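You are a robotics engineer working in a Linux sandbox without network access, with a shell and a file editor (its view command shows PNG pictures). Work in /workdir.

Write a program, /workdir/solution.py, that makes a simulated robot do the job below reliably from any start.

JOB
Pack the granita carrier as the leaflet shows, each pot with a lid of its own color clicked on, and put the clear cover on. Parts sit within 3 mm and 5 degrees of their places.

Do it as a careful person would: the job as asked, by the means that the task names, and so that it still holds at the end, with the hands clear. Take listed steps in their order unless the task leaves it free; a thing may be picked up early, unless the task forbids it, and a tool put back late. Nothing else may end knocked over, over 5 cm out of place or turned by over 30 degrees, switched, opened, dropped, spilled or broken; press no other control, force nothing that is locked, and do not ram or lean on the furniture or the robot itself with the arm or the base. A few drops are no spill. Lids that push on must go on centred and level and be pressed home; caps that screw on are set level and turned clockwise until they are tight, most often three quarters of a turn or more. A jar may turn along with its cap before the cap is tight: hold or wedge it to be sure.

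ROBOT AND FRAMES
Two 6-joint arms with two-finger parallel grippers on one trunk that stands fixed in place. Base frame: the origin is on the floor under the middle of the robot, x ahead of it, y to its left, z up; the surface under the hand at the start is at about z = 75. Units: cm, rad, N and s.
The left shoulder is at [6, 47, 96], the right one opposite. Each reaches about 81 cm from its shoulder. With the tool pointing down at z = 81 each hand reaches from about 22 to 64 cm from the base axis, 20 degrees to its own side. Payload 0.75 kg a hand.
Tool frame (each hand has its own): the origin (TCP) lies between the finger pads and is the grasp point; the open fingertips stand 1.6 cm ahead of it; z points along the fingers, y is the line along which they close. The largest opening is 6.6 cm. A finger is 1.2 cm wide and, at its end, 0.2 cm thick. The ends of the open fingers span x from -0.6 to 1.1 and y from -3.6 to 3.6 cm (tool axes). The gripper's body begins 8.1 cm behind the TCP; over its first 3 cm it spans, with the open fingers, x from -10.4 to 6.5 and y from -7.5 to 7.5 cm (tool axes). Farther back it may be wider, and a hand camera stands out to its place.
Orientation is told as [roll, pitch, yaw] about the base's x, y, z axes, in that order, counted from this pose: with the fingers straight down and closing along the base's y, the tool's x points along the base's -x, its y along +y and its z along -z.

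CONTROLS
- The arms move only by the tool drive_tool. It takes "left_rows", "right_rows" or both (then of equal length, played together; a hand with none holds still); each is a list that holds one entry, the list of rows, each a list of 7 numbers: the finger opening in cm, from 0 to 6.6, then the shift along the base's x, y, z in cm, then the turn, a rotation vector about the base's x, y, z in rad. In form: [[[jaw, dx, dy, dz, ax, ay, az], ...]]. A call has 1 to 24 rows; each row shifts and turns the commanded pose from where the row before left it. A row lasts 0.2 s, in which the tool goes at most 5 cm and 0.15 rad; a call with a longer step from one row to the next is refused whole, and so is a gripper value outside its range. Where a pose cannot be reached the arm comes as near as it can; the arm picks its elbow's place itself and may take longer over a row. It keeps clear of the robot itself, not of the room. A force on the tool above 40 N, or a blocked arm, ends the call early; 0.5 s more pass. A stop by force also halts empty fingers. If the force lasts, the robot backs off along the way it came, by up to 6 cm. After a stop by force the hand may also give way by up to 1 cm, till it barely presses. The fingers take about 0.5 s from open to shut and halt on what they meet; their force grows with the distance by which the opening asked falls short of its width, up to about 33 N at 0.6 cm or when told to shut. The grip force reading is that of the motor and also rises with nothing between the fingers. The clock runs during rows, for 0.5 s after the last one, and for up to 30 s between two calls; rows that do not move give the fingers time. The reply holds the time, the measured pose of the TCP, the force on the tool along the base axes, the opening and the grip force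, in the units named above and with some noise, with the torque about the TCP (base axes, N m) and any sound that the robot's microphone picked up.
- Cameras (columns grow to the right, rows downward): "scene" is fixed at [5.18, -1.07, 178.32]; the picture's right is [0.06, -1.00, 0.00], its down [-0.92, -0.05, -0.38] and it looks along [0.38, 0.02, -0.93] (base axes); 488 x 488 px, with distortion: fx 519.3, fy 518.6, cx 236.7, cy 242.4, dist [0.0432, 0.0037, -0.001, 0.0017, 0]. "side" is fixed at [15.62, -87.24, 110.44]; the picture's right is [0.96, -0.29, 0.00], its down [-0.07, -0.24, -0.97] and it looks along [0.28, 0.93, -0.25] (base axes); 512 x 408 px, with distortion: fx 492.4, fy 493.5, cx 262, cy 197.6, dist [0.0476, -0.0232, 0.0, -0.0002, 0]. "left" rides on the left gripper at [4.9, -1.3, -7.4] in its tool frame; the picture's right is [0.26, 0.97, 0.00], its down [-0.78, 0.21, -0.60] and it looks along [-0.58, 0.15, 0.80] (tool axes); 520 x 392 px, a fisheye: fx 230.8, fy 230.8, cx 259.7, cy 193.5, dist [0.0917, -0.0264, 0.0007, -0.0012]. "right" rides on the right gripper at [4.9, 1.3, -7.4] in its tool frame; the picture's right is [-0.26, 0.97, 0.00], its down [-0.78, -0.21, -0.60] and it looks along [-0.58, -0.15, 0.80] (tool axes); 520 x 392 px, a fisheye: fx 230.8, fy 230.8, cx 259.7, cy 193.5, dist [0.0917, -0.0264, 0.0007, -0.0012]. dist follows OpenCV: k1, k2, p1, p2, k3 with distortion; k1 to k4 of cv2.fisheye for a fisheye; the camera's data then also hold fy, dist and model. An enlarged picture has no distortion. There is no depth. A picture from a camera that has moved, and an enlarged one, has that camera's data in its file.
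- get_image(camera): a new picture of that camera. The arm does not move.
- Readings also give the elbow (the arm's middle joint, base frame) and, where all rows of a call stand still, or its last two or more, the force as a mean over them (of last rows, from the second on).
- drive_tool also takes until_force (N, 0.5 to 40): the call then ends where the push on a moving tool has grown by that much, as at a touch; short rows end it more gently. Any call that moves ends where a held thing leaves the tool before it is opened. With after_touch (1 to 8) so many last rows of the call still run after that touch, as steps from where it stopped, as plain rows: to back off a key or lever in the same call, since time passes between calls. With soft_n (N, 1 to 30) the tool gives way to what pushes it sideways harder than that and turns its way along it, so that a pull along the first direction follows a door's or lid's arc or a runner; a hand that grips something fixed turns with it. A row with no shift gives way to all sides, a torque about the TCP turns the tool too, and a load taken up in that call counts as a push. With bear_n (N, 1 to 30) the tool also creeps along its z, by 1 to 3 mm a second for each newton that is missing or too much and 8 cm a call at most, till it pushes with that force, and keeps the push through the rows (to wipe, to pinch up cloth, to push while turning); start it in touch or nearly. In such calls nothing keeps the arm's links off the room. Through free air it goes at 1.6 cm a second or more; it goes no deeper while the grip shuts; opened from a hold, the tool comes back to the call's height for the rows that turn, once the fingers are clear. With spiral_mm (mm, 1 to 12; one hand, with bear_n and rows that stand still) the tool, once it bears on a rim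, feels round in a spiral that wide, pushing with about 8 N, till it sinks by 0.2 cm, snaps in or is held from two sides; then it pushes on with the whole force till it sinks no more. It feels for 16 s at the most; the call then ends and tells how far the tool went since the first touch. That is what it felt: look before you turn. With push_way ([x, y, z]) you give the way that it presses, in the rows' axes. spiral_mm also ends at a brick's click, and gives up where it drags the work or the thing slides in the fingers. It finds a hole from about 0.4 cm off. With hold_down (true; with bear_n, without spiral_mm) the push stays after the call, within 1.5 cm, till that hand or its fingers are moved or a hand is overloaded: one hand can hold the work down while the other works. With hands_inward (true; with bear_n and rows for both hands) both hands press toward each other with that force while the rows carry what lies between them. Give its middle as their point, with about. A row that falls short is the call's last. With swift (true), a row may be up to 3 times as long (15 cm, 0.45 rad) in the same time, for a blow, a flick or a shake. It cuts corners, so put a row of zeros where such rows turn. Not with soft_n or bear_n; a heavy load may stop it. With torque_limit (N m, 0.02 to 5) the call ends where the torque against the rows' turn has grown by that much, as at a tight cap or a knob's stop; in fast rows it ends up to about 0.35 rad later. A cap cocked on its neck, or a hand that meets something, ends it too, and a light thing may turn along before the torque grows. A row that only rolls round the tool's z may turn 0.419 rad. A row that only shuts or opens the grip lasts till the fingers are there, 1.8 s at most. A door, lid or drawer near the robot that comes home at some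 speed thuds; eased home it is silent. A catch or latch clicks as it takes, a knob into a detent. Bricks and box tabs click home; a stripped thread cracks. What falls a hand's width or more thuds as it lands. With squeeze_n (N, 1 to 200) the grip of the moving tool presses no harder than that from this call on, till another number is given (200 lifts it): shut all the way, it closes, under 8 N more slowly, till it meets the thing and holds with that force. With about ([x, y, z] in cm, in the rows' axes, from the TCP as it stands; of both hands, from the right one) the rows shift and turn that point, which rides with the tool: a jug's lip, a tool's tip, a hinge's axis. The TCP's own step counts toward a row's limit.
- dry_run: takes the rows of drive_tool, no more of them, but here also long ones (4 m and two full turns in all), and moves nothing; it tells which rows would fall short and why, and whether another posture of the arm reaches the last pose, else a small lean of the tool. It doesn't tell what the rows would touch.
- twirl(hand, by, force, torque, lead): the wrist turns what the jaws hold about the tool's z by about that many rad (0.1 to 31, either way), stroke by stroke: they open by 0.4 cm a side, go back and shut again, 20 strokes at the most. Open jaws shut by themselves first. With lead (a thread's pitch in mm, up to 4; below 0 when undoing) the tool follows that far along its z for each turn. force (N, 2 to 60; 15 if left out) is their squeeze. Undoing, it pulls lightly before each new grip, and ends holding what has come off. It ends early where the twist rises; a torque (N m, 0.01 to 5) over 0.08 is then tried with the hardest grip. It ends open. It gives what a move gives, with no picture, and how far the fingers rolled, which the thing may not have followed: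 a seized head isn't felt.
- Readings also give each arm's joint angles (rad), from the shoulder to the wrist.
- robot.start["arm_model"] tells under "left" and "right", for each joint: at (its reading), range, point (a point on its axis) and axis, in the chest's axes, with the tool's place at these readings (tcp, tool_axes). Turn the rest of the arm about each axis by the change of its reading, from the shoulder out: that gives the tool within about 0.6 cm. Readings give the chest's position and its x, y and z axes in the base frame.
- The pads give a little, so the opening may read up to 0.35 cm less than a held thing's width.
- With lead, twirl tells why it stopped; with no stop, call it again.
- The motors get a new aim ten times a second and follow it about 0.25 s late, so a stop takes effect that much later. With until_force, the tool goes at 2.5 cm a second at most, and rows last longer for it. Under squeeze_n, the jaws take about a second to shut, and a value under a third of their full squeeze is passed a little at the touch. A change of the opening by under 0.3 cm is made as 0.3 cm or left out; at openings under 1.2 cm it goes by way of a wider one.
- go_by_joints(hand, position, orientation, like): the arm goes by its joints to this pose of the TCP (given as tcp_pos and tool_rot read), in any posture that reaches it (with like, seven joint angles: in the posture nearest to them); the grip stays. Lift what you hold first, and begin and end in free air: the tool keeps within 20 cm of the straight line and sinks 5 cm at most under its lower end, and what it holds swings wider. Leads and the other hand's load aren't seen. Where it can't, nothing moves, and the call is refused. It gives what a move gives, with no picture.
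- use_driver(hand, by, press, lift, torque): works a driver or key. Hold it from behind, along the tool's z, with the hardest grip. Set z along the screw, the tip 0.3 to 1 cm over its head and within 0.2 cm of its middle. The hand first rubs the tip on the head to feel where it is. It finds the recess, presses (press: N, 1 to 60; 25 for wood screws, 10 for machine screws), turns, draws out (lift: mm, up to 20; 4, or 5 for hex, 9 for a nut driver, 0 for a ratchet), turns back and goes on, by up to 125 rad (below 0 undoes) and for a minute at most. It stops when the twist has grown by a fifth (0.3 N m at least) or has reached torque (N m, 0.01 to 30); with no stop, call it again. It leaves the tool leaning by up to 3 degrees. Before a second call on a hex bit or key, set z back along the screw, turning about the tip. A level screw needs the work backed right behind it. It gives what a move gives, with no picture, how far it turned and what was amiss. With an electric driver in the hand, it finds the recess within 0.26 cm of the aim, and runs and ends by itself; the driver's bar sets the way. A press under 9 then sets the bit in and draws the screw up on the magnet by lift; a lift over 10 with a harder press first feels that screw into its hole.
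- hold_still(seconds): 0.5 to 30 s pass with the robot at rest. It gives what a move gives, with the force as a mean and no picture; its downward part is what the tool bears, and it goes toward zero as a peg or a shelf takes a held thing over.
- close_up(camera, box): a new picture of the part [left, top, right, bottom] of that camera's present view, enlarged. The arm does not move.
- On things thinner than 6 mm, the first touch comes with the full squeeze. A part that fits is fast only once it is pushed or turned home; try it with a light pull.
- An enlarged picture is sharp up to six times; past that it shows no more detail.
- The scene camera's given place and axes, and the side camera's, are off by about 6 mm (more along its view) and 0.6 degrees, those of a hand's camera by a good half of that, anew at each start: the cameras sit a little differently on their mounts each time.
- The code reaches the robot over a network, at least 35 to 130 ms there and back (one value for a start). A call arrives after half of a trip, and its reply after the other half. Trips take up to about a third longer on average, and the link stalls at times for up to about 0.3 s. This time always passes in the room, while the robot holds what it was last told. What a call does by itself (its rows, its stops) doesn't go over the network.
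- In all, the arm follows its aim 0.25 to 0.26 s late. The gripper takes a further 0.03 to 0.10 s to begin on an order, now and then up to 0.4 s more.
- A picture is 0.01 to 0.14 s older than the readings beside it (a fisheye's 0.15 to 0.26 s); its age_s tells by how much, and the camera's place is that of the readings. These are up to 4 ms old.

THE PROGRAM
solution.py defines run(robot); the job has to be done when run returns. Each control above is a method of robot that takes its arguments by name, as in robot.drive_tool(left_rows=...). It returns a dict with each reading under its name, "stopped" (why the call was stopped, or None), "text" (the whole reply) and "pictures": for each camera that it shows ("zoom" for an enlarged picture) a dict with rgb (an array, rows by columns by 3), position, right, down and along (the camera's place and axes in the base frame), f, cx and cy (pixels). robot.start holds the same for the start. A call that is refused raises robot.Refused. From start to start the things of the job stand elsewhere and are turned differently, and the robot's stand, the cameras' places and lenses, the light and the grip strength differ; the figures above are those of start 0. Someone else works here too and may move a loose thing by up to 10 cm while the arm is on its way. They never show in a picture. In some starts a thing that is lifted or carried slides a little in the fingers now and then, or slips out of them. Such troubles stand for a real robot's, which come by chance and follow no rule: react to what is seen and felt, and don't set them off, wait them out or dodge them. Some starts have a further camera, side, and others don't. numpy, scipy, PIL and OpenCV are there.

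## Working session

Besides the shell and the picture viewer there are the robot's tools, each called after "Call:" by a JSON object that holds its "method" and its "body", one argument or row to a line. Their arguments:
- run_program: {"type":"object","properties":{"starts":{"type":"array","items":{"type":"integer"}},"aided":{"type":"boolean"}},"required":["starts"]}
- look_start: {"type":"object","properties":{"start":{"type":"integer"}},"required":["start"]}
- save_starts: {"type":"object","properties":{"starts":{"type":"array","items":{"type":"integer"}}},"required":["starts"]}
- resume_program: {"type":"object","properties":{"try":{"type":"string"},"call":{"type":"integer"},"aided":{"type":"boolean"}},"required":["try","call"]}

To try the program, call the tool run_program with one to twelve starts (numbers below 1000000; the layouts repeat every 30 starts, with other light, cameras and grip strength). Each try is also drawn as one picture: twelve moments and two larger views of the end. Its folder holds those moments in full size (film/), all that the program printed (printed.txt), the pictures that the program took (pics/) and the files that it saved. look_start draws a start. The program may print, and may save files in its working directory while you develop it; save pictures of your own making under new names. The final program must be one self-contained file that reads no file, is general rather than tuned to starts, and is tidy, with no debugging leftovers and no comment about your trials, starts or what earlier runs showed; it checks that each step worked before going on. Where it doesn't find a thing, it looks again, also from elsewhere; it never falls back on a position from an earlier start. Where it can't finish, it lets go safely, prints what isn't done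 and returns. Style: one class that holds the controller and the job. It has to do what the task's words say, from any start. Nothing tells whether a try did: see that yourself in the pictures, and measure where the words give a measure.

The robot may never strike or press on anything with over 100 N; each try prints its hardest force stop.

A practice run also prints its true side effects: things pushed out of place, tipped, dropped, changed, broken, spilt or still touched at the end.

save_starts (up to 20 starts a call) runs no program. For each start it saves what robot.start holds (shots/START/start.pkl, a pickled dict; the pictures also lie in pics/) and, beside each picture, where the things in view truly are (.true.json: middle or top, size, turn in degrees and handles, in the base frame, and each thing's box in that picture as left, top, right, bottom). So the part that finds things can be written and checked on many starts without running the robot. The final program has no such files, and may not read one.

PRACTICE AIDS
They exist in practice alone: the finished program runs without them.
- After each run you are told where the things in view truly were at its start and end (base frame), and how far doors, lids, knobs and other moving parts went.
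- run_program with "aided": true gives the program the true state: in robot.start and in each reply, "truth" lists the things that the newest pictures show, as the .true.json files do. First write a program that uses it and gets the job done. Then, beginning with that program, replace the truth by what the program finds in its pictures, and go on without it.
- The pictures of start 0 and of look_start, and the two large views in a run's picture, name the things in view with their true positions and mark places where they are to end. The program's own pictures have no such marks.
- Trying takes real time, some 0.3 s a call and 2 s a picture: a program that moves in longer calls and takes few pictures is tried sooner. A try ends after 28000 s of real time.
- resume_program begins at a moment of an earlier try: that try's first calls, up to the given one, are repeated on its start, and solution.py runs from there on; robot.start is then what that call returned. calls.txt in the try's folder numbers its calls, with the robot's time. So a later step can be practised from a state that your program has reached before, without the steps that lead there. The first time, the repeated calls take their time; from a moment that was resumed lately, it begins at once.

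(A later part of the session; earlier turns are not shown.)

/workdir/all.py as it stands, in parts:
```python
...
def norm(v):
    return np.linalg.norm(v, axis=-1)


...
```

Call:
{"method": "run_program", "body": {
  "starts": [25,26,27,28,29,32,47,30,33,34,43,49]
}}

```text
start 25: the program ran to its end; ended at 1540 s after 1045 calls; force stops 0; side effects: none; picture: runs/035_start25/film.png
truly, at the start (base frame, cm): carrier base middle [54.6, -7.8, 77.1], turned -84.0 degrees; long divider middle [35.8, -7.5, 77.8], turned -76.0 degrees; short divider middle [29.6, -2.2, 77.8], turned -76.0 degrees; freezer pack middle [38.5, -26.6, 78.1], turned -6.0 degrees; short divider middle [32.7, -15.0, 77.8], turned -76.0 degrees; freezer pack middle [60.0, -26.1, 78.1], turned 19.0 degrees; spoon packet middle [32.1, -38.5, 77.8], turned 84.0 degrees; granita pot middle [47.3, 19.8, 77.7], turned -87.0 degrees; granita pot middle [61.0, 13.1, 77.7], turned -102.0 degrees; granita pot middle [58.3, 32.0, 77.7], turned -118.0 degrees; granita pot middle [52.8, 12.5, 77.7], turned 134.0 degrees; granita pot middle [70.7, 19.3, 77.7], turned 41.0 degrees; granita pot middle [61.2, 21.5, 77.7], turned -167.0 degrees; carrier cover middle [50.5, -41.2, 79.3], turned -13.0 degrees; pot lid middle [40.5, 28.5, 75.8], turned -90.0 degrees; pot lid middle [32.6, 12.7, 75.8], turned 64.0 degrees
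truly, at the end (base frame, cm): carrier base middle [54.6, -7.8, 77.1], turned -84.0 degrees; long divider middle [53.5, -7.9, 77.6], turned -84.0 degrees; short divider middle [53.8, -10.9, 77.6], turned -175.0 degrees; freezer pack middle [52.5, 2.2, 79.1], turned 6.0 degrees; short divider middle [53.2, -5.0, 77.6], turned -175.0 degrees; freezer pack middle [54.6, -18.1, 79.1], turned 5.0 degrees; spoon packet middle [60.7, -7.3, 78.8], turned 96.0 degrees; granita pot middle [50.5, -8.1, 78.7], turned -11.0 degrees; granita pot middle [56.6, -7.7, 78.7], turned -175.0 degrees; granita pot middle [57.1, -13.6, 78.7], turned -132.0 degrees; granita pot middle [49.9, -2.2, 78.7], turned 131.0 degrees; granita pot middle [55.9, -1.8, 78.7], turned -48.0 degrees; granita pot middle [51.1, -14.3, 78.7], turned -170.0 degrees; carrier cover middle [54.7, -7.8, 82.5], turned 95.0 degrees; pot lid middle [55.9, -1.8, 81.7], turned -165.0 degrees; pot lid middle [51.1, -14.3, 81.7], turned -40.0 degrees

start 26: the program ran to its end; ended at 1338 s after 910 calls; force stops 0; side effects: none; picture: runs/035_start26/film.png
truly, at the start (base frame, cm): carrier base middle [52.9, -4.5, 77.1], turned -90.0 degrees; long divider middle [38.1, -1.7, 77.8], turned -83.0 degrees; short divider middle [32.5, 4.2, 77.8], turned -83.0 degrees; freezer pack middle [36.4, -19.7, 78.1], turned -5.0 degrees; short divider middle [34.1, -8.8, 77.8], turned -83.0 degrees; freezer pack middle [49.8, -22.8, 78.1], turned 12.0 degrees; spoon packet middle [30.8, -39.9, 77.8], turned 131.0 degrees; granita pot middle [49.9, 26.6, 77.7], turned 176.0 degrees; granita pot middle [73.4, 29.0, 77.7], turned 74.0 degrees; granita pot middle [58.4, 32.4, 77.7], turned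 -151.0 degrees; granita pot middle [58.4, 13.2, 77.7], turned -120.0 degrees; granita pot middle [49.1, 38.3, 77.7], turned -114.0 degrees; granita pot middle [49.0, 15.4, 77.7], turned 146.0 degrees; carrier cover middle [49.5, -35.0, 79.3], turned 0.0 degrees; pot lid middle [40.6, 33.2, 75.8], turned -70.0 degrees; pot lid middle [30.6, 22.9, 75.8], turned 118.0 degrees
truly, at the end (base frame, cm): carrier base middle [52.9, -4.5, 77.1], turned -90.0 degrees; long divider middle [51.8, -4.5, 77.6], turned -90.0 degrees; short divider middle [51.8, -7.5, 77.6], turned -180.0 degrees; freezer pack middle [51.9, -14.7, 79.1], turned 0.0 degrees; short divider middle [51.9, -1.4, 77.6], turned 180.0 degrees; freezer pack middle [51.8, 5.8, 79.1], turned 180.0 degrees; spoon packet middle [59.0, -4.5, 78.8], turned -90.0 degrees; granita pot middle [48.8, -4.4, 78.7], turned 107.0 degrees; granita pot middle [54.9, -4.5, 78.7], turned 31.0 degrees; granita pot middle [54.7, -10.6, 78.7], turned 168.0 degrees; granita pot middle [48.8, 1.5, 78.7], turned -179.0 degrees; granita pot middle [54.7, 1.5, 78.7], turned 116.0 degrees; granita pot middle [48.8, -10.6, 78.7], turned 86.0 degrees; carrier cover middle [53.0, -4.4, 82.5], turned -90.0 degrees; pot lid middle [54.7, 1.5, 81.7], turned 150.0 degrees; pot lid middle [48.8, -10.6, 81.7], turned -1.0 degrees

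start 27: the program ran to its end; ended at 1157 s after 832 calls; force stops 0; side effects: none; picture: runs/035_start27/film.png
truly, at the start (base frame, cm): carrier base middle [49.5, -2.7, 77.1], turned -89.0 degrees; long divider middle [35.7, -2.9, 77.8], turned -90.0 degrees; short divider middle [30.9, 3.7, 77.8], turned -90.0 degrees; freezer pack middle [31.6, -22.9, 78.1], turned -39.0 degrees; short divider middle [30.8, -9.5, 77.8], turned -90.0 degrees; freezer pack middle [44.7, -19.1, 78.1], turned 173.0 degrees; spoon packet middle [31.0, -38.1, 77.8], turned -78.0 degrees; granita pot middle [48.3, 24.7, 77.7], turned 133.0 degrees; granita pot middle [69.0, 33.1, 77.7], turned -128.0 degrees; granita pot middle [59.4, 40.5, 77.7], turned 125.0 degrees; granita pot middle [58.9, 24.1, 77.7], turned -121.0 degrees; granita pot middle [51.1, 35.4, 77.7], turned 76.0 degrees; granita pot middle [56.4, 15.1, 77.7], turned 70.0 degrees; carrier cover middle [52.3, -35.3, 79.3], turned -2.0 degrees; pot lid middle [39.6, 34.8, 75.8], turned -141.0 degrees; pot lid middle [31.2, 17.2, 75.8], turned -86.0 degrees
truly, at the end (base frame, cm): carrier base middle [49.5, -2.7, 77.1], turned -89.0 degrees; long divider middle [48.5, -2.7, 77.6], turned -89.0 degrees; short divider middle [48.5, -5.6, 77.6], turned -179.0 degrees; freezer pack middle [48.3, 7.4, 79.1], turned 1.0 degrees; short divider middle [48.4, 0.3, 77.6], turned 1.0 degrees; freezer pack middle [48.7, -12.9, 79.1], turned -180.0 degrees; spoon packet middle [55.5, -2.5, 78.8], turned -89.0 degrees; granita pot middle [45.4, -2.6, 78.7], turned 164.0 degrees; granita pot middle [51.4, -2.5, 78.7], turned -125.0 degrees; granita pot middle [45.4, 3.2, 78.7], turned 37.0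 degrees; granita pot middle [51.5, -8.5, 78.7], turned -91.0 degrees; granita pot middle [51.5, 3.4, 78.7], turned -21.0 degrees; granita pot middle [45.5, -8.7, 78.7], turned 92.0 degrees; carrier cover middle [49.6, -2.6, 82.5], turned 91.0 degrees; pot lid middle [51.5, 3.4, 81.7], turned -118.0 degrees; pot lid middle [45.5, -8.7, 81.7], turned 170.0 degrees

start 28: the program ran to its end; ended at 1369 s after 914 calls; force stops 0; side effects: none; picture: runs/035_start28/film.png
truly, at the start (base frame, cm): carrier base middle [53.1, -3.1, 77.1], turned -96.0 degrees; long divider middle [36.8, -3.1, 77.8], turned -95.0 degrees; short divider middle [32.6, 3.9, 77.8], turned -95.0 degrees; freezer pack middle [42.8, -20.9, 78.1], turned -16.0 degrees; short divider middle [31.4, -9.2, 77.8], turned -95.0 degrees; freezer pack middle [55.9, -22.1, 78.1], turned -14.0 degrees; spoon packet middle [29.4, -32.1, 77.8], turned -105.0 degrees; granita pot middle [78.1, 31.9, 77.7], turned -134.0 degrees; granita pot middle [56.6, 19.0, 77.7], turned -89.0 degrees; granita pot middle [54.8, 38.4, 77.7], turned -160.0 degrees; granita pot middle [48.5, 15.2, 77.7], turned -76.0 degrees; granita pot middle [52.6, 28.5, 77.7], turned 52.0 degrees; granita pot middle [64.4, 25.5, 77.7], turned -91.0 degrees; carrier cover middle [48.7, -34.9, 79.3], turned -1.0 degrees; pot lid middle [46.9, 38.8, 75.8], turned -4.0 degrees; pot lid middle [32.4, 16.8, 75.8], turned -112.0 degrees
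truly, at the end (base frame, cm): carrier base middle [53.1, -3.1, 77.1], turned -96.0 degrees; long divider middle [52.0, -3.0, 77.6], turned -96.0 degrees; short divider middle [51.7, -5.9, 77.6], turned 174.0 degrees; freezer pack middle [53.0, 7.1, 79.1], turned 174.0 degrees; short divider middle [52.4, 0.0, 77.6], turned -6.0 degrees; freezer pack middle [50.9, -13.1, 79.1], turned -6.0 degrees; spoon packet middle [59.1, -3.7, 78.8], turned 84.0 degrees; granita pot middle [49.1, -2.7, 78.7], turned -144.0 degrees; granita pot middle [48.3, -8.6, 78.7], turned -155.0 degrees; granita pot middle [49.5, 3.4, 78.7], turned 138.0 degrees; granita pot middle [54.2, -9.2, 78.7], turned 15.0 degrees; granita pot middle [55.6, 2.8, 78.7], turned -94.0 degrees; granita pot middle [54.8, -3.4, 78.7], turned -87.0 degrees; carrier cover middle [53.2, -3.0, 82.5], turned 84.0 degrees; pot lid middle [55.6, 2.8, 81.7], turned -138.0 degrees; pot lid middle [54.8, -3.4, 81.7], turned 162.0 degrees

start 29: the program ran to its end; ended at 1862 s after 1166 calls; force stops 0; side effects: none; picture: runs/035_start29/film.png
truly, at the start (base frame, cm): carrier base middle [59.6, -7.5, 77.1], turned -95.0 degrees; long divider middle [41.5, -7.9, 77.8], turned -78.0 degrees; short divider middle [35.4, -2.4, 77.8], turned -78.0 degrees; freezer pack middle [45.1, -27.1, 78.1], turned -19.0 degrees; short divider middle [38.2, -15.3, 77.8], turned -78.0 degrees; freezer pack middle [61.1, -27.3, 78.1], turned 5.0 degrees; spoon packet middle [39.3, -41.5, 77.8], turned -107.0 degrees; granita pot middle [54.8, 21.7, 77.7], turned -43.0 degrees; granita pot middle [60.5, 11.9, 77.7], turned -105.0 degrees; granita pot middle [72.8, 20.9, 77.7], turned 63.0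 degrees; granita pot middle [53.0, 10.3, 77.7], turned -94.0 degrees; granita pot middle [57.6, 31.0, 77.7], turned -11.0 degrees; granita pot middle [66.8, 29.8, 77.7], turned -79.0 degrees; carrier cover middle [64.7, -41.8, 79.3], turned 4.0 degrees; pot lid middle [45.3, 35.3, 75.8], turned -136.0 degrees; pot lid middle [38.3, 12.5, 75.8], turned -92.0 degrees
truly, at the end (base frame, cm): carrier base middle [59.6, -7.5, 77.1], turned -95.0 degrees; long divider middle [58.5, -7.4, 77.6], turned -95.0 degrees; short divider middle [58.3, -10.4, 77.6], turned 175.0 degrees; freezer pack middle [59.5, 2.8, 79.1], turned 175.0 degrees; short divider middle [58.8, -4.4, 77.6], turned -5.0 degrees; freezer pack middle [57.6, -17.6, 79.1], turned -5.0 degrees; spoon packet middle [65.6, -8.1, 78.8], turned -95.0 degrees; granita pot middle [61.9, -1.7, 78.7], turned -49.0 degrees; granita pot middle [54.9, -13.1, 78.7], turned -96.0 degrees; granita pot middle [56.1, -1.1, 78.7], turned 116.0 degrees; granita pot middle [61.1, -13.4, 78.7], turned -159.0 degrees; granita pot middle [55.2, -7.7, 78.7], turned -35.0 degrees; granita pot middle [61.5, -7.8, 78.7], turned -46.0 degrees; carrier cover middle [64.7, -41.8, 79.3], turned 4.0 degrees; pot lid middle [55.2, -7.7, 81.7], turned 136.0 degrees; pot lid middle [61.5, -7.8, 81.7], turned -129.0 degrees
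Gave up: no hand can bring the cover to its place. Not packed: cover.

start 32: the program ran to its end; ended at 1730 s after 1111 calls; force stops 0; side effects: none; picture: runs/035_start32/film.png
truly, at the start (base frame, cm): carrier base middle [58.5, -5.8, 77.1], turned -85.0 degrees; long divider middle [44.7, -3.6, 77.8], turned -89.0 degrees; short divider middle [39.8, 3.0, 77.8], turned -89.0 degrees; freezer pack middle [30.7, -35.8, 78.1], turned -89.0 degrees; short divider middle [39.9, -10.2, 77.8], turned -89.0 degrees; freezer pack middle [61.3, -25.2, 78.1], turned 3.0 degrees; spoon packet middle [38.1, -33.0, 77.8], turned 101.0 degrees; granita pot middle [55.7, 25.9, 77.7], turned -106.0 degrees; granita pot middle [65.7, 15.5, 77.7], turned -20.0 degrees; granita pot middle [73.1, 38.0, 77.7], turned 8.0 degrees; granita pot middle [56.0, 17.1, 77.7], turned -110.0 degrees; granita pot middle [53.4, 32.9, 77.7], turned -90.0 degrees; granita pot middle [72.1, 28.8, 77.7], turned -106.0 degrees; carrier cover middle [63.0, -36.3, 79.3], turned 0.0 degrees; pot lid middle [44.1, 37.1, 75.8], turned 44.0 degrees; pot lid middle [34.5, 17.2, 75.8], turned -88.0 degrees
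truly, at the end (base frame, cm): carrier base middle [58.5, -5.7, 77.1], turned -85.0 degrees; long divider middle [57.4, -5.8, 77.6], turned -85.0 degrees; short divider middle [57.7, -8.8, 77.6], turned -175.0 degrees; freezer pack middle [58.4, -15.9, 79.1], turned -176.0 degrees; short divider middle [57.2, -2.8, 77.6], turned -175.0 degrees; freezer pack middle [56.7, 4.3, 79.1], turned -176.0 degrees; spoon packet middle [64.6, -5.3, 78.8], turned 95.0 degrees; granita pot middle [59.9, 0.4, 78.7], turned 148.0 degrees; granita pot middle [54.8, -12.1, 78.7], turned -35.0 degrees; granita pot middle [53.9, 0.0, 78.7], turned -128.0 degrees; granita pot middle [60.8, -11.6, 78.7], turned 84.0 degrees; granita pot middle [54.4, -6.1, 78.7], turned -147.0 degrees; granita pot middle [60.4, -5.7, 78.7], turned 149.0 degrees; carrier cover middle [58.5, -5.7, 82.5], turned 94.0 degrees; pot lid middle [59.9, 0.4, 81.7], turned 89.0 degrees; pot lid middle [54.8, -12.1, 81.7], turned -105.0 degrees

start 47: the program ran to its end; ended at 1166 s after 802 calls; force stops 0; side effects: none; picture: runs/035_start47/film.png
truly, at the start (base frame, cm): carrier base middle [51.9, -0.6, 77.1], turned -94.0 degrees; long divider middle [36.3, -8.7, 77.8], turned -90.0 degrees; short divider middle [31.6, -2.1, 77.8], turned -90.0 degrees; freezer pack middle [27.3, -21.6, 78.1], turned -91.0 degrees; short divider middle [31.5, -15.3, 77.8], turned -90.0 degrees; freezer pack middle [68.0, -22.5, 78.1], turned 19.0 degrees; spoon packet middle [32.8, -38.3, 77.8], turned 126.0 degrees; granita pot middle [48.4, 24.9, 77.7], turned -38.0 degrees; granita pot middle [59.6, 17.7, 77.7], turned -93.0 degrees; granita pot middle [59.9, 37.6, 77.7], turned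 -144.0 degrees; granita pot middle [45.5, 17.0, 77.7], turned -90.0 degrees; granita pot middle [49.1, 37.3, 77.7], turned -30.0 degrees; granita pot middle [75.5, 32.2, 77.7], turned 7.0 degrees; carrier cover middle [53.4, -36.5, 79.3], turned -4.0 degrees; pot lid middle [62.8, 25.7, 75.8], turned 0.0 degrees; pot lid middle [33.3, 15.5, 75.8], turned -147.0 degrees
truly, at the end (base frame, cm): carrier base middle [51.9, -0.6, 77.1], turned -94.0 degrees; long divider middle [50.8, -0.5, 77.6], turned -94.0 degrees; short divider middle [50.6, -3.5, 77.6], turned 177.0 degrees; freezer pack middle [50.1, -10.7, 79.1], turned 176.0 degrees; short divider middle [51.0, 2.5, 77.6], turned -4.0 degrees; freezer pack middle [51.4, 9.6, 79.1], turned 177.0 degrees; spoon packet middle [57.9, -1.0, 78.8], turned -94.0 degrees; granita pot middle [54.1, 5.4, 78.7], turned -42.0 degrees; granita pot middle [53.6, -0.5, 78.7], turned -62.0 degrees; granita pot middle [53.3, -6.5, 78.7], turned -116.0 degrees; granita pot middle [48.0, 5.8, 78.7], turned -174.0 degrees; granita pot middle [47.7, -0.2, 78.7], turned -114.0 degrees; granita pot middle [47.3, -6.2, 78.7], turned -46.0 degrees; carrier cover middle [51.8, -0.5, 82.5], turned 86.0 degrees; pot lid middle [54.1, 5.4, 81.7], turned -42.0 degrees; pot lid middle [53.6, -0.5, 81.7], turned -73.0 degrees

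start 30: the program ran to its end; ended at 1352 s after 901 calls; force stops 0; side effects: none; picture: runs/035_start30/film.png
truly, at the start (base frame, cm): carrier base middle [52.5, -5.1, 77.1], turned -99.0 degrees; long divider middle [38.1, -2.7, 77.8], turned -92.0 degrees; short divider middle [33.5, 4.1, 77.8], turned -92.0 degrees; freezer pack middle [40.1, -21.9, 78.1], turned -3.0 degrees; short divider middle [33.1, -9.1, 77.8], turned -92.0 degrees; freezer pack middle [55.3, -22.1, 78.1], turned -1.0 degrees; spoon packet middle [28.3, -17.0, 77.8], turned -97.0 degrees; granita pot middle [49.7, 24.2, 77.7], turned -93.0 degrees; granita pot middle [62.3, 16.7, 77.7], turned 164.0 degrees; granita pot middle [53.9, 38.8, 77.7], turned -65.0 degrees; granita pot middle [52.1, 17.1, 77.7], turned -83.0 degrees; granita pot middle [56.8, 26.6, 77.7], turned 162.0 degrees; granita pot middle [70.5, 21.2, 77.7], turned 48.0 degrees; carrier cover middle [44.7, -34.5, 79.3], turned -2.0 degrees; pot lid middle [42.4, 39.1, 75.8], turned -5.0 degrees; pot lid middle [30.5, 17.9, 75.8], turned -89.0 degrees
truly, at the end (base frame, cm): carrier base middle [52.5, -5.1, 77.1], turned -99.0 degrees; long divider middle [51.4, -5.0, 77.6], turned -99.0 degrees; short divider middle [51.0, -7.9, 77.6], turned 171.0 degrees; freezer pack middle [49.8, -15.1, 79.1], turned -10.0 degrees; short divider middle [52.0, -2.0, 77.6], turned -9.0 degrees; freezer pack middle [53.2, 5.1, 79.1], turned 171.0 degrees; spoon packet middle [58.5, -6.2, 78.8], turned 81.0 degrees; granita pot middle [48.5, -4.3, 78.7], turned -72.0 degrees; granita pot middle [54.4, -5.4, 78.7], turned 114.0 degrees; granita pot middle [49.3, 1.4, 78.7], turned -94.0 degrees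; granita pot middle [53.3, -11.4, 78.7], turned -31.0 degrees; granita pot middle [55.5, 0.4, 78.7], turned -21.0 degrees; granita pot middle [47.4, -10.5, 78.7], turned 41.0 degrees; carrier cover middle [52.6, -5.1, 82.5], turned -99.0 degrees; pot lid middle [48.5, -4.3, 81.7], turned 37.0 degrees; pot lid middle [54.4, -5.4, 81.7], turned -121.0 degrees

start 33: the program ran to its end; ended at 1312 s after 934 calls; force stops 0; side effects: none; picture: runs/035_start33/film.png
truly, at the start (base frame, cm): carrier base middle [54.4, 1.9, 77.1], turned -93.0 degrees; long divider middle [35.9, 1.1, 77.8], turned -101.0 degrees; short divider middle [32.4, 8.5, 77.8], turned -101.0 degrees; freezer pack middle [42.7, -16.5, 78.1], turned 15.0 degrees; short divider middle [29.9, -4.5, 77.8], turned -101.0 degrees; freezer pack middle [57.2, -14.9, 78.1], turned -10.0 degrees; spoon packet middle [29.5, -33.7, 77.8], turned 105.0 degrees; granita pot middle [47.7, 29.9, 77.7], turned -105.0 degrees; granita pot middle [60.6, 19.6, 77.7], turned -109.0 degrees; granita pot middle [74.7, 28.6, 77.7], turned 130.0 degrees; granita pot middle [52.9, 21.1, 77.7], turned -105.0 degrees; granita pot middle [55.7, 40.8, 77.7], turned -54.0 degrees; granita pot middle [56.3, 31.7, 77.7], turned 102.0 degrees; carrier cover middle [50.2, -29.5, 79.3], turned 1.0 degrees; pot lid middle [47.9, 39.7, 75.8], turned -86.0 degrees; pot lid middle [29.9, 20.9, 75.8], turned 101.0 degrees
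truly, at the end (base frame, cm): carrier base middle [54.4, 1.9, 77.1], turned -93.0 degrees; long divider middle [53.3, 2.0, 77.6], turned -93.0 degrees; short divider middle [53.2, -1.1, 77.6], turned -3.0 degrees; freezer pack middle [52.9, -8.2, 79.1], turned -3.0 degrees; short divider middle [53.5, 4.9, 77.6], turned -3.0 degrees; freezer pack middle [53.7, 12.2, 79.1], turned 177.0 degrees; spoon packet middle [60.5, 1.6, 78.8], turned -93.0 degrees; granita pot middle [50.2, 2.3, 78.7], turned -77.0 degrees; granita pot middle [56.3, 1.8, 78.7], turned -91.0 degrees; granita pot middle [55.8, -4.1, 78.7], turned 68.0 degrees; granita pot middle [50.6, 8.2, 78.7], turned -116.0 degrees; granita pot middle [56.5, 7.7, 78.7], turned -76.0 degrees; granita pot middle [50.0, -3.8, 78.7], turned 111.0 degrees; carrier cover middle [54.5, 2.0, 82.5], turned 87.0 degrees; pot lid middle [56.5, 7.7, 81.7], turned -79.0 degrees; pot lid middle [56.3, 1.8, 81.7], turned -180.0 degrees

start 34: the program ran to its end; ended at 1707 s after 1148 calls; force stops 0; side effects: none; picture: runs/035_start34/film.png
truly, at the start (base frame, cm): carrier base middle [59.7, -7.9, 77.1], turned -95.0 degrees; long divider middle [41.9, -8.0, 77.8], turned -90.0 degrees; short divider middle [37.1, -1.4, 77.8], turned -90.0 degrees; freezer pack middle [50.5, -28.0, 78.1], turned 14.0 degrees; short divider middle [37.1, -14.6, 77.8], turned -90.0 degrees; freezer pack middle [32.2, -22.9, 78.1], turned -101.0 degrees; spoon packet middle [33.7, -44.3, 77.8], turned -83.0 degrees; granita pot middle [55.7, 20.8, 77.7], turned -123.0 degrees; granita pot middle [65.9, 10.8, 77.7], turned 11.0 degrees; granita pot middle [71.4, 34.9, 77.7], turned 95.0 degrees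; granita pot middle [53.4, 10.3, 77.7], turned -63.0 degrees; granita pot middle [54.3, 28.0, 77.7], turned -89.0 degrees; granita pot middle [64.5, 25.3, 77.7], turned 63.0 degrees; carrier cover middle [51.8, -43.2, 79.3], turned -2.0 degrees; pot lid middle [73.3, 24.3, 75.8], turned 178.0 degrees; pot lid middle [35.3, 11.3, 75.8], turned -105.0 degrees
truly, at the end (base frame, cm): carrier base middle [59.7, -7.9, 77.1], turned -95.0 degrees; long divider middle [58.6, -7.8, 77.6], turned -95.0 degrees; short divider middle [58.4, -10.7, 77.6], turned 175.0 degrees; freezer pack middle [57.9, -18.0, 79.1], turned -5.0 degrees; short divider middle [58.9, -4.8, 77.6], turned 175.0 degrees; freezer pack middle [59.5, 2.4, 79.1], turned -4.0 degrees; spoon packet middle [65.8, -8.5, 78.8], turned 85.0 degrees; granita pot middle [62.1, -2.1, 78.7], turned -69.0 degrees; granita pot middle [55.0, -13.6, 78.7], turned 26.0 degrees; granita pot middle [56.1, -1.7, 78.7], turned 52.0 degrees; granita pot middle [60.9, -14.0, 78.7], turned -8.0 degrees; granita pot middle [55.6, -7.6, 78.7], turned -173.0 degrees; granita pot middle [61.6, -8.4, 78.7], turned 50.0 degrees; carrier cover middle [59.7, -7.9, 82.5], turned 85.0 degrees; pot lid middle [55.6, -7.6, 81.7], turned -148.0 degrees; pot lid middle [61.6, -8.4, 81.7], turned -140.0 degrees

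start 43: the program ran to its end; ended at 1785 s after 1165 calls; force stops 0; side effects: none; picture: runs/035_start43/film.png
truly, at the start (base frame, cm): carrier base middle [51.3, -3.9, 77.1], turned -94.0 degrees; long divider middle [36.7, -2.2, 77.8], turned -90.0 degrees; short divider middle [31.8, 4.4, 77.8], turned -90.0 degrees; freezer pack middle [36.0, -25.8, 78.1], turned 62.0 degrees; short divider middle [31.9, -8.8, 77.8], turned -90.0 degrees; freezer pack middle [59.9, -24.5, 78.1], turned 175.0 degrees; spoon packet middle [33.5, -40.6, 77.8], turned -82.0 degrees; granita pot middle [50.7, 26.9, 77.7], turned 87.0 degrees; granita pot middle [60.1, 28.8, 77.7], turned 127.0 degrees; granita pot middle [63.3, 38.9, 77.7], turned 11.0 degrees; granita pot middle [53.2, 15.4, 77.7], turned -79.0 degrees; granita pot middle [54.1, 39.8, 77.7], turned -118.0 degrees; granita pot middle [61.0, 16.4, 77.7], turned 57.0 degrees; carrier cover middle [55.4, -37.1, 79.3], turned 3.0 degrees; pot lid middle [39.2, 37.6, 75.8], turned 30.0 degrees; pot lid middle [31.8, 17.2, 75.8], turned 82.0 degrees
truly, at the end (base frame, cm): carrier base middle [57.0, -7.3, 77.1], turned -96.0 degrees; long divider middle [55.9, -7.2, 77.6], turned -96.0 degrees; short divider middle [55.6, -10.2, 77.6], turned 174.0 degrees; freezer pack middle [57.1, 2.8, 79.1], turned 174.0 degrees; short divider middle [56.3, -4.2, 77.6], turned 174.0 degrees; freezer pack middle [55.0, -17.3, 79.1], turned 174.0 degrees; spoon packet middle [63.0, -8.0, 78.8], turned -96.0 degrees; granita pot middle [52.9, -7.0, 78.7], turned -18.0 degrees; granita pot middle [58.8, -7.6, 78.7], turned 113.0 degrees; granita pot middle [53.5, -1.0, 78.7], turned -44.0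 degrees; granita pot middle [58.3, -13.5, 78.7], turned -95.0 degrees; granita pot middle [59.4, -1.6, 78.7], turned 177.0 degrees; granita pot middle [52.3, -12.9, 78.7], turned 52.0 degrees; carrier cover middle [57.0, -7.3, 82.5], turned 84.0 degrees; pot lid middle [52.9, -7.0, 81.7], turned -124.0 degrees; pot lid middle [58.8, -7.6, 81.7], turned 86.0 degrees

start 49: the program ran to its end; ended at 1256 s after 851 calls; force stops 0; side effects: none; picture: runs/035_start49/film.png
truly, at the start (base frame, cm): carrier base middle [53.8, -1.8, 77.1], turned -82.0 degrees; long divider middle [35.6, -3.0, 77.8], turned -91.0 degrees; short divider middle [30.9, 3.7, 77.8], turned -91.0 degrees; freezer pack middle [52.4, -18.4, 78.1], turned -177.0 degrees; short divider middle [30.8, -9.5, 77.8], turned -91.0 degrees; freezer pack middle [54.7, -24.5, 78.1], turned 0.0 degrees; spoon packet middle [30.6, -35.4, 77.8], turned 112.0 degrees; granita pot middle [59.4, 23.6, 77.7], turned 124.0 degrees; granita pot middle [58.5, 16.4, 77.7], turned -92.0 degrees; granita pot middle [56.4, 34.7, 77.7], turned -87.0 degrees; granita pot middle [49.5, 16.5, 77.7], turned -90.0 degrees; granita pot middle [40.7, 25.1, 77.7], turned -76.0 degrees; granita pot middle [67.5, 23.9, 77.7], turned -101.0 degrees; carrier cover middle [49.2, -36.4, 79.3], turned -3.0 degrees; pot lid middle [63.9, 39.6, 75.8], turned -8.0 degrees; pot lid middle [49.5, 24.1, 75.8], turned 35.0 degrees
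truly, at the end (base frame, cm): carrier base middle [53.8, -1.7, 77.1], turned -82.0 degrees; long divider middle [52.7, -1.8, 77.6], turned -82.0 degrees; short divider middle [53.1, -4.8, 77.6], turned -172.0 degrees; freezer pack middle [54.1, -11.9, 79.1], turned -173.0 degrees; short divider middle [52.3, 1.1, 77.6], turned -172.0 degrees; freezer pack middle [51.4, 8.1, 79.1], turned -172.0 degrees; spoon packet middle [59.8, -0.8, 78.8], turned 98.0 degrees; granita pot middle [49.7, -2.3, 78.7], turned 72.0 degrees; granita pot middle [50.4, -8.3, 78.7], turned -55.0 degrees; granita pot middle [56.4, -7.5, 78.7], turned -36.0 degrees; granita pot middle [48.9, 3.7, 78.7], turned -153.0 degrees; granita pot middle [54.8, 4.7, 78.7], turned -168.0 degrees; granita pot middle [55.7, -1.4, 78.7], turned -132.0 degrees; carrier cover middle [53.8, -1.7, 82.5], turned 97.0 degrees; pot lid middle [49.7, -2.3, 81.7], turned -81.0 degrees; pot lid middle [50.4, -8.3, 81.7], turned -68.0 degrees
```

```bash
cd /workdir && cat > summ.py <<'E'
import re,glob,sys,numpy as np
C=np.array([(x, y) for y in (1.9, -4.1) for x in (-6.0, 0.0, 6.0)])
for f in sorted(glob.glob(f'runs/{sys.argv[1]}_start*/log.txt')):
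    L=open(f).read().replace('\n ',' \n').split('\n'); revs=[]; fails=[]; name=''; tries={}; bad=[]
    for l in L:
        m=re.match(r' *\d+ leg (.*?) (left|right)',l)
        if m: name=m.group(1)
        if ' REVIEW ' in l:
            v=re.findall(r'\[([^]]*)\]',l)
            if len(v)>1 and len(a:=np.array(v[1].split(),float))==18:
                p=a.reshape(6,3)[:,:2]; revs.append(np.linalg.norm(p[:,None]-C,axis=2).min(1).max()*10)
        if re.match(r' *\d+ down ',l):
            z=float(re.search(r'\[([^]]*)\]',l).group(1).split()[2])
            if z>3.0: bad.append('%s:%s%.0f'%(l.split()[0],name[:2] if name.split()[-1] not in('pot','lid') else name.split()[-1],z))
        if re.search('FAILED|STOP|Error|thud',l): fails.append(re.sub(r' +',' ',l.replace('FAILED ','').replace('the ',''))[:48])
    print(f.split('/')[1][4:],'pots',' '.join('%.1f'%r for r in revs),'|',' '.join(bad),'|',';'.join(fails[:5]))
E
python3 summ.py 035; python3 t31.py short 035 | tail -8
```

```text
start25 pots 1.1 2.4 2.1 2.1 |  | 536 STOP stopped in row 6 (right hand): held thi;537 yellow pot has slipped out 
start26 pots 1.2 2.1 1.6 |  | 
start27 pots 1.7 2.7 1.7 | 697:lid4 | 
start28 pots 1.8 3.6 2.0 2.0 | 498:pot3 | 542 STOP stopped in row 8 (left hand): held thin;542 SOUND heard: thud ;542 left arm was stopped on its way: stopped in 
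start29 pots 4.3 6.5 3.2 3.5 |  | 1150 no hand can bring cover to its place;1152 no hand can bring cover to its place;1154 no hand can bring cover to its place;1156 no hand can bring cover to its place;1159 no hand can bring cover to its place
start30 pots 1.7 1.8 |  | 213 cover seems to have been moved 
start32 pots 3.6 2.4 1.7 |  | 545 yellow pot is not where it was ;556 green lid seems to have been moved 
start33 pots 2.1 2.4 2.4 2.4 | 586:lid8 595:lid9 906:co4 | 205 STOP stopped in row 5 (right hand): held thi;205 right arm was stopped on its way: stopped in;388 green pot is not where it was 
start34 pots 4.5 2.9 2.9 2.9 2.9 | 1044:lid3 | 156 freezer pack seems to have been moved 
start43 pots 4.8 1.8 1.6 |  |  66 carrier has moved 
start47 pots 1.2 2.2 2.3 2.3 |  | 
start49 pots 1.3 2.7 2.7 2.7 |  | 
25 median [-0.2 -0.1  0.2 -0.   0.3 -0.1] mad [0.4 0.2 0.3 0.2 0.4 0.3] pitch pct [0.3 0.5 0.7]
```

```bash
cd /workdir && wc -l src/*.py && cat src/k_job.py
```

```text
   98 src/a_geometry.py
  122 src/b_shapes.py
  238 src/c_things.py
  192 src/d_vision.py
  119 src/e_search.py
  101 src/f_paths.py
  191 src/g_control.py
  188 src/h_looking.py
  109 src/i_planning.py
  261 src/j_handling.py
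  155 src/k_job.py
 1774 total

    # ------------------------------------------------------------------------
    # The job
    # ------------------------------------------------------------------------

    def prepare(self):
        """Finds the things, calibrates the arms on the carrier, and reads the leaflet."""
        self.scene = self.make_camera("scene")
        for thing in self.on_table():
            lose(thing)
        for arm in self.arms:
            arm.sightings = []
            self.park(arm)
            self.find_fingers(arm)
        self.survey()
        layout = read_layout(self.zoom(self.scene, mark(self.leaflet)), self.leaflet)
        if sorted(layout) != sorted(2 * FLAVOURS):
            raise Failed("the leaflet can't be read")
        before = self.carrier.T
        for arm in self.arms:
            self.calibrate(arm)
        self.park(arm)
        self.tie_scene(before)
        feet = [apply(thing.T, thing.points[thing.points[:, 2] < 1]) for thing in self.on_table()]
        self.border = ConvexHull(np.vstack(feet)[:, :2]).equations
        self.steps = self.list_seats(layout)

    def recover(self):
        """After a mishap: takes stock of what the hands hold, clears them away and looks at everything anew."""
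        for arm in self.arms:
            if arm.held and not self.grips(arm, arm.held):
                lose(arm.held)
                arm.held = None
            if not arm.held and not arm.parked:
                self.set_jaw(arm, max(arm.jaw, arm.width + 0.6), 3)
        self.survey()

    def carry(self, leg):
        """Brings a thing over one leg. A hand and grip that fail are less likely to be chosen again."""
        self.note("leg", label(leg.thing), leg.arm.hand, np.arccos(-leg.grip[2, 2]) / DEG, leg.cost, world(leg.end)[:3, 3])
        place = None
        try:
            if not is_held(leg.thing):
                self.grip(leg)
                self.move(leg.arm, [self.hover(leg.arm, leg.arm.tool.T, 3.5)], 0.8)
            place = world(leg.end)[:3, 3]
            self.put(leg)
        except Failed:
            leg.thing.setbacks.append((leg.arm, leg.grip, place))
            raise
        leg.thing.relays += leg.end.home is None
        self.doubted = []

    def candidates(self, seat):
        """The things that could fill a seat; but one that is in a hand or astray in the carrier is dealt with first."""
        packed = [one.filled for step in self.steps for one in step]
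        loose = [thing for thing in self.all_of(seat.name, seat.colour) if not (among(thing, packed) or world(thing)[2, 3] < 0)]
        return [thing for thing in loose if is_held(thing)] or [thing for thing in loose if thing.parent is self.carrier] or loose

    def pack(self, seat):
        """One leg toward filling a seat."""
        if not (things := self.candidates(seat)):
            raise Failed(f"no {label(seat)} is to be found")
        pots = [pot for pot in self.all_of("pot") if pot.parent is self.carrier]
        if seat.name == "lid" and seat.parent is self.carrier:
            seat.parent = min(pots, key=lambda pot: norm(pot.T[:2, 3] - seat.T[:2, 3]))
            seat.T = planar(0, 0, LID_SEAT)
        cells = [make_seat(one.T, one.parent, one.depth) for one in self.steps[self.done] if one.name == "pot"
                 and one is not seat and all(norm(pot.T[:2, 3] - one.T[:2, 3]) > 3 for pot in pots)]
        leg = self.plan(things, seat, cells)
        if not np.isfinite(leg.cost):
            raise Failed(f"no hand can bring the {label(seat)} to its place")
        self.carry(leg)
        if leg.end.home and (not leg.thing.period or self.settle(leg.arm, leg.thing, seat)):
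            seat.filled, self.mishaps = leg.thing, 0

    def settle(self, arm, thing, seat):
        """Makes sure that a slab or the cover is fully down. One that stays up is taken again, twice at most."""
        for _ in range(0 if thing.name == "cover" else 3):
            if self.inspect(arm, thing, seat) < 0.3:
                return True
            self.press_home(arm, thing)
        thing.tries += 1
        return self.inspect(arm, thing, seat) < (0.55 if thing.name == "cover" else 0.3) or thing.tries > 2

    def review(self, step):
        """Measures from above, with the hands away, where the things of a step are, and whether they are all there."""
        for arm in self.arms:
            self.park(arm)
        view, things = self.zoom(self.scene, mark(self.carrier)), [seat.filled for seat in step]
        movers = [thing.parent if thing.name == "lid" else thing for thing in things]
        free = [(self.carrier, STAYING if self.covered() else SHIFTING), *((thing, thing.play) for thing in movers)]
        result = fit([view], [self.carrier, *things], self.in_sight(), free, (10, 5, 3))
        self.show([view], [self.carrier, *things])
        self.note("REVIEW", result.share, np.array([thing.T[:3, 3] for thing in movers]).ravel())
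        if result.share[0] < 0.45 and not self.covered():
            raise Failed("the carrier has moved")
        for seat, thing, share in zip(step, things, result.share[1:]):
            if share < 0.4 and (thing.paint == "grey" or judge(view, thing, self.in_sight()).match < 0.45):
                lose(thing)
                seat.filled = None
                raise Failed(f"the {label(thing)} is not in its place")

    def recentre(self, pot):
        """Takes a pot by its lid and moves it to the middle of its cell."""
        lid = next(thing for thing in self.all_of("lid") if thing.parent is pot)
        here = self.stop(lid, make_seat(world(lid), depth=2.0), lid.width + 0.8)
        leg = self.leg(here, here)
        if np.isfinite(leg.cost):
            self.grip(leg)
            self.centre(leg.arm, pot)
            self.let_go(leg.arm, pot)

    def advance(self):
        """Does the next piece of work."""
        if not self.steps:
            return self.prepare()
        step = self.steps[self.done]
        empty = [seat for seat in step if seat.filled is None]
        if empty:
            return self.pack(empty[0])
        self.review(step)
        astray = [pot for pot in self.all_of("pot") if step[0].name == "lid" and pot.tries < 2
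                  and norm(pot.T[:2, 3] - CELLS).min() > 0.18]
        for pot in astray:
            pot.tries += 1
            self.recentre(pot)
        self.done += not astray

    def wind_up(self):
        """Puts down what a hand still holds, and takes both hands away."""
        for arm in self.arms:
            try:
                if arm.held and (spots := self.free_spots(arm.held)):
                    self.put(self.cheapest(self.starts(arm.held), [self.stop(arm.held, spot, 6.6) for spot in spots]))
                self.park(arm)
            except (Failed, self.robot.Refused) as reason:
                print(f"The {arm.hand} hand could not be cleared: {reason}.")

    def run(self):
        """Works through the steps. After a mishap it takes stock and goes on, unless mishaps keep coming."""
        upset = None
        while (not self.steps or self.done < len(self.steps)) and self.mishaps <= PATIENCE:
            try:
                if upset and self.steps:
                    self.recover()
                upset = None
                self.advance()
            except (Failed, self.robot.Refused) as reason:
                self.note("FAILED", reason)
                upset, self.mishaps = reason, self.mishaps + 1
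        self.wind_up()
        if upset:
            left = [label(seat) for step in self.steps for seat in step if seat.filled is None]
            print(f"Gave up: {upset}. Not packed: {', '.join(left) if self.steps else 'everything'}.")
```

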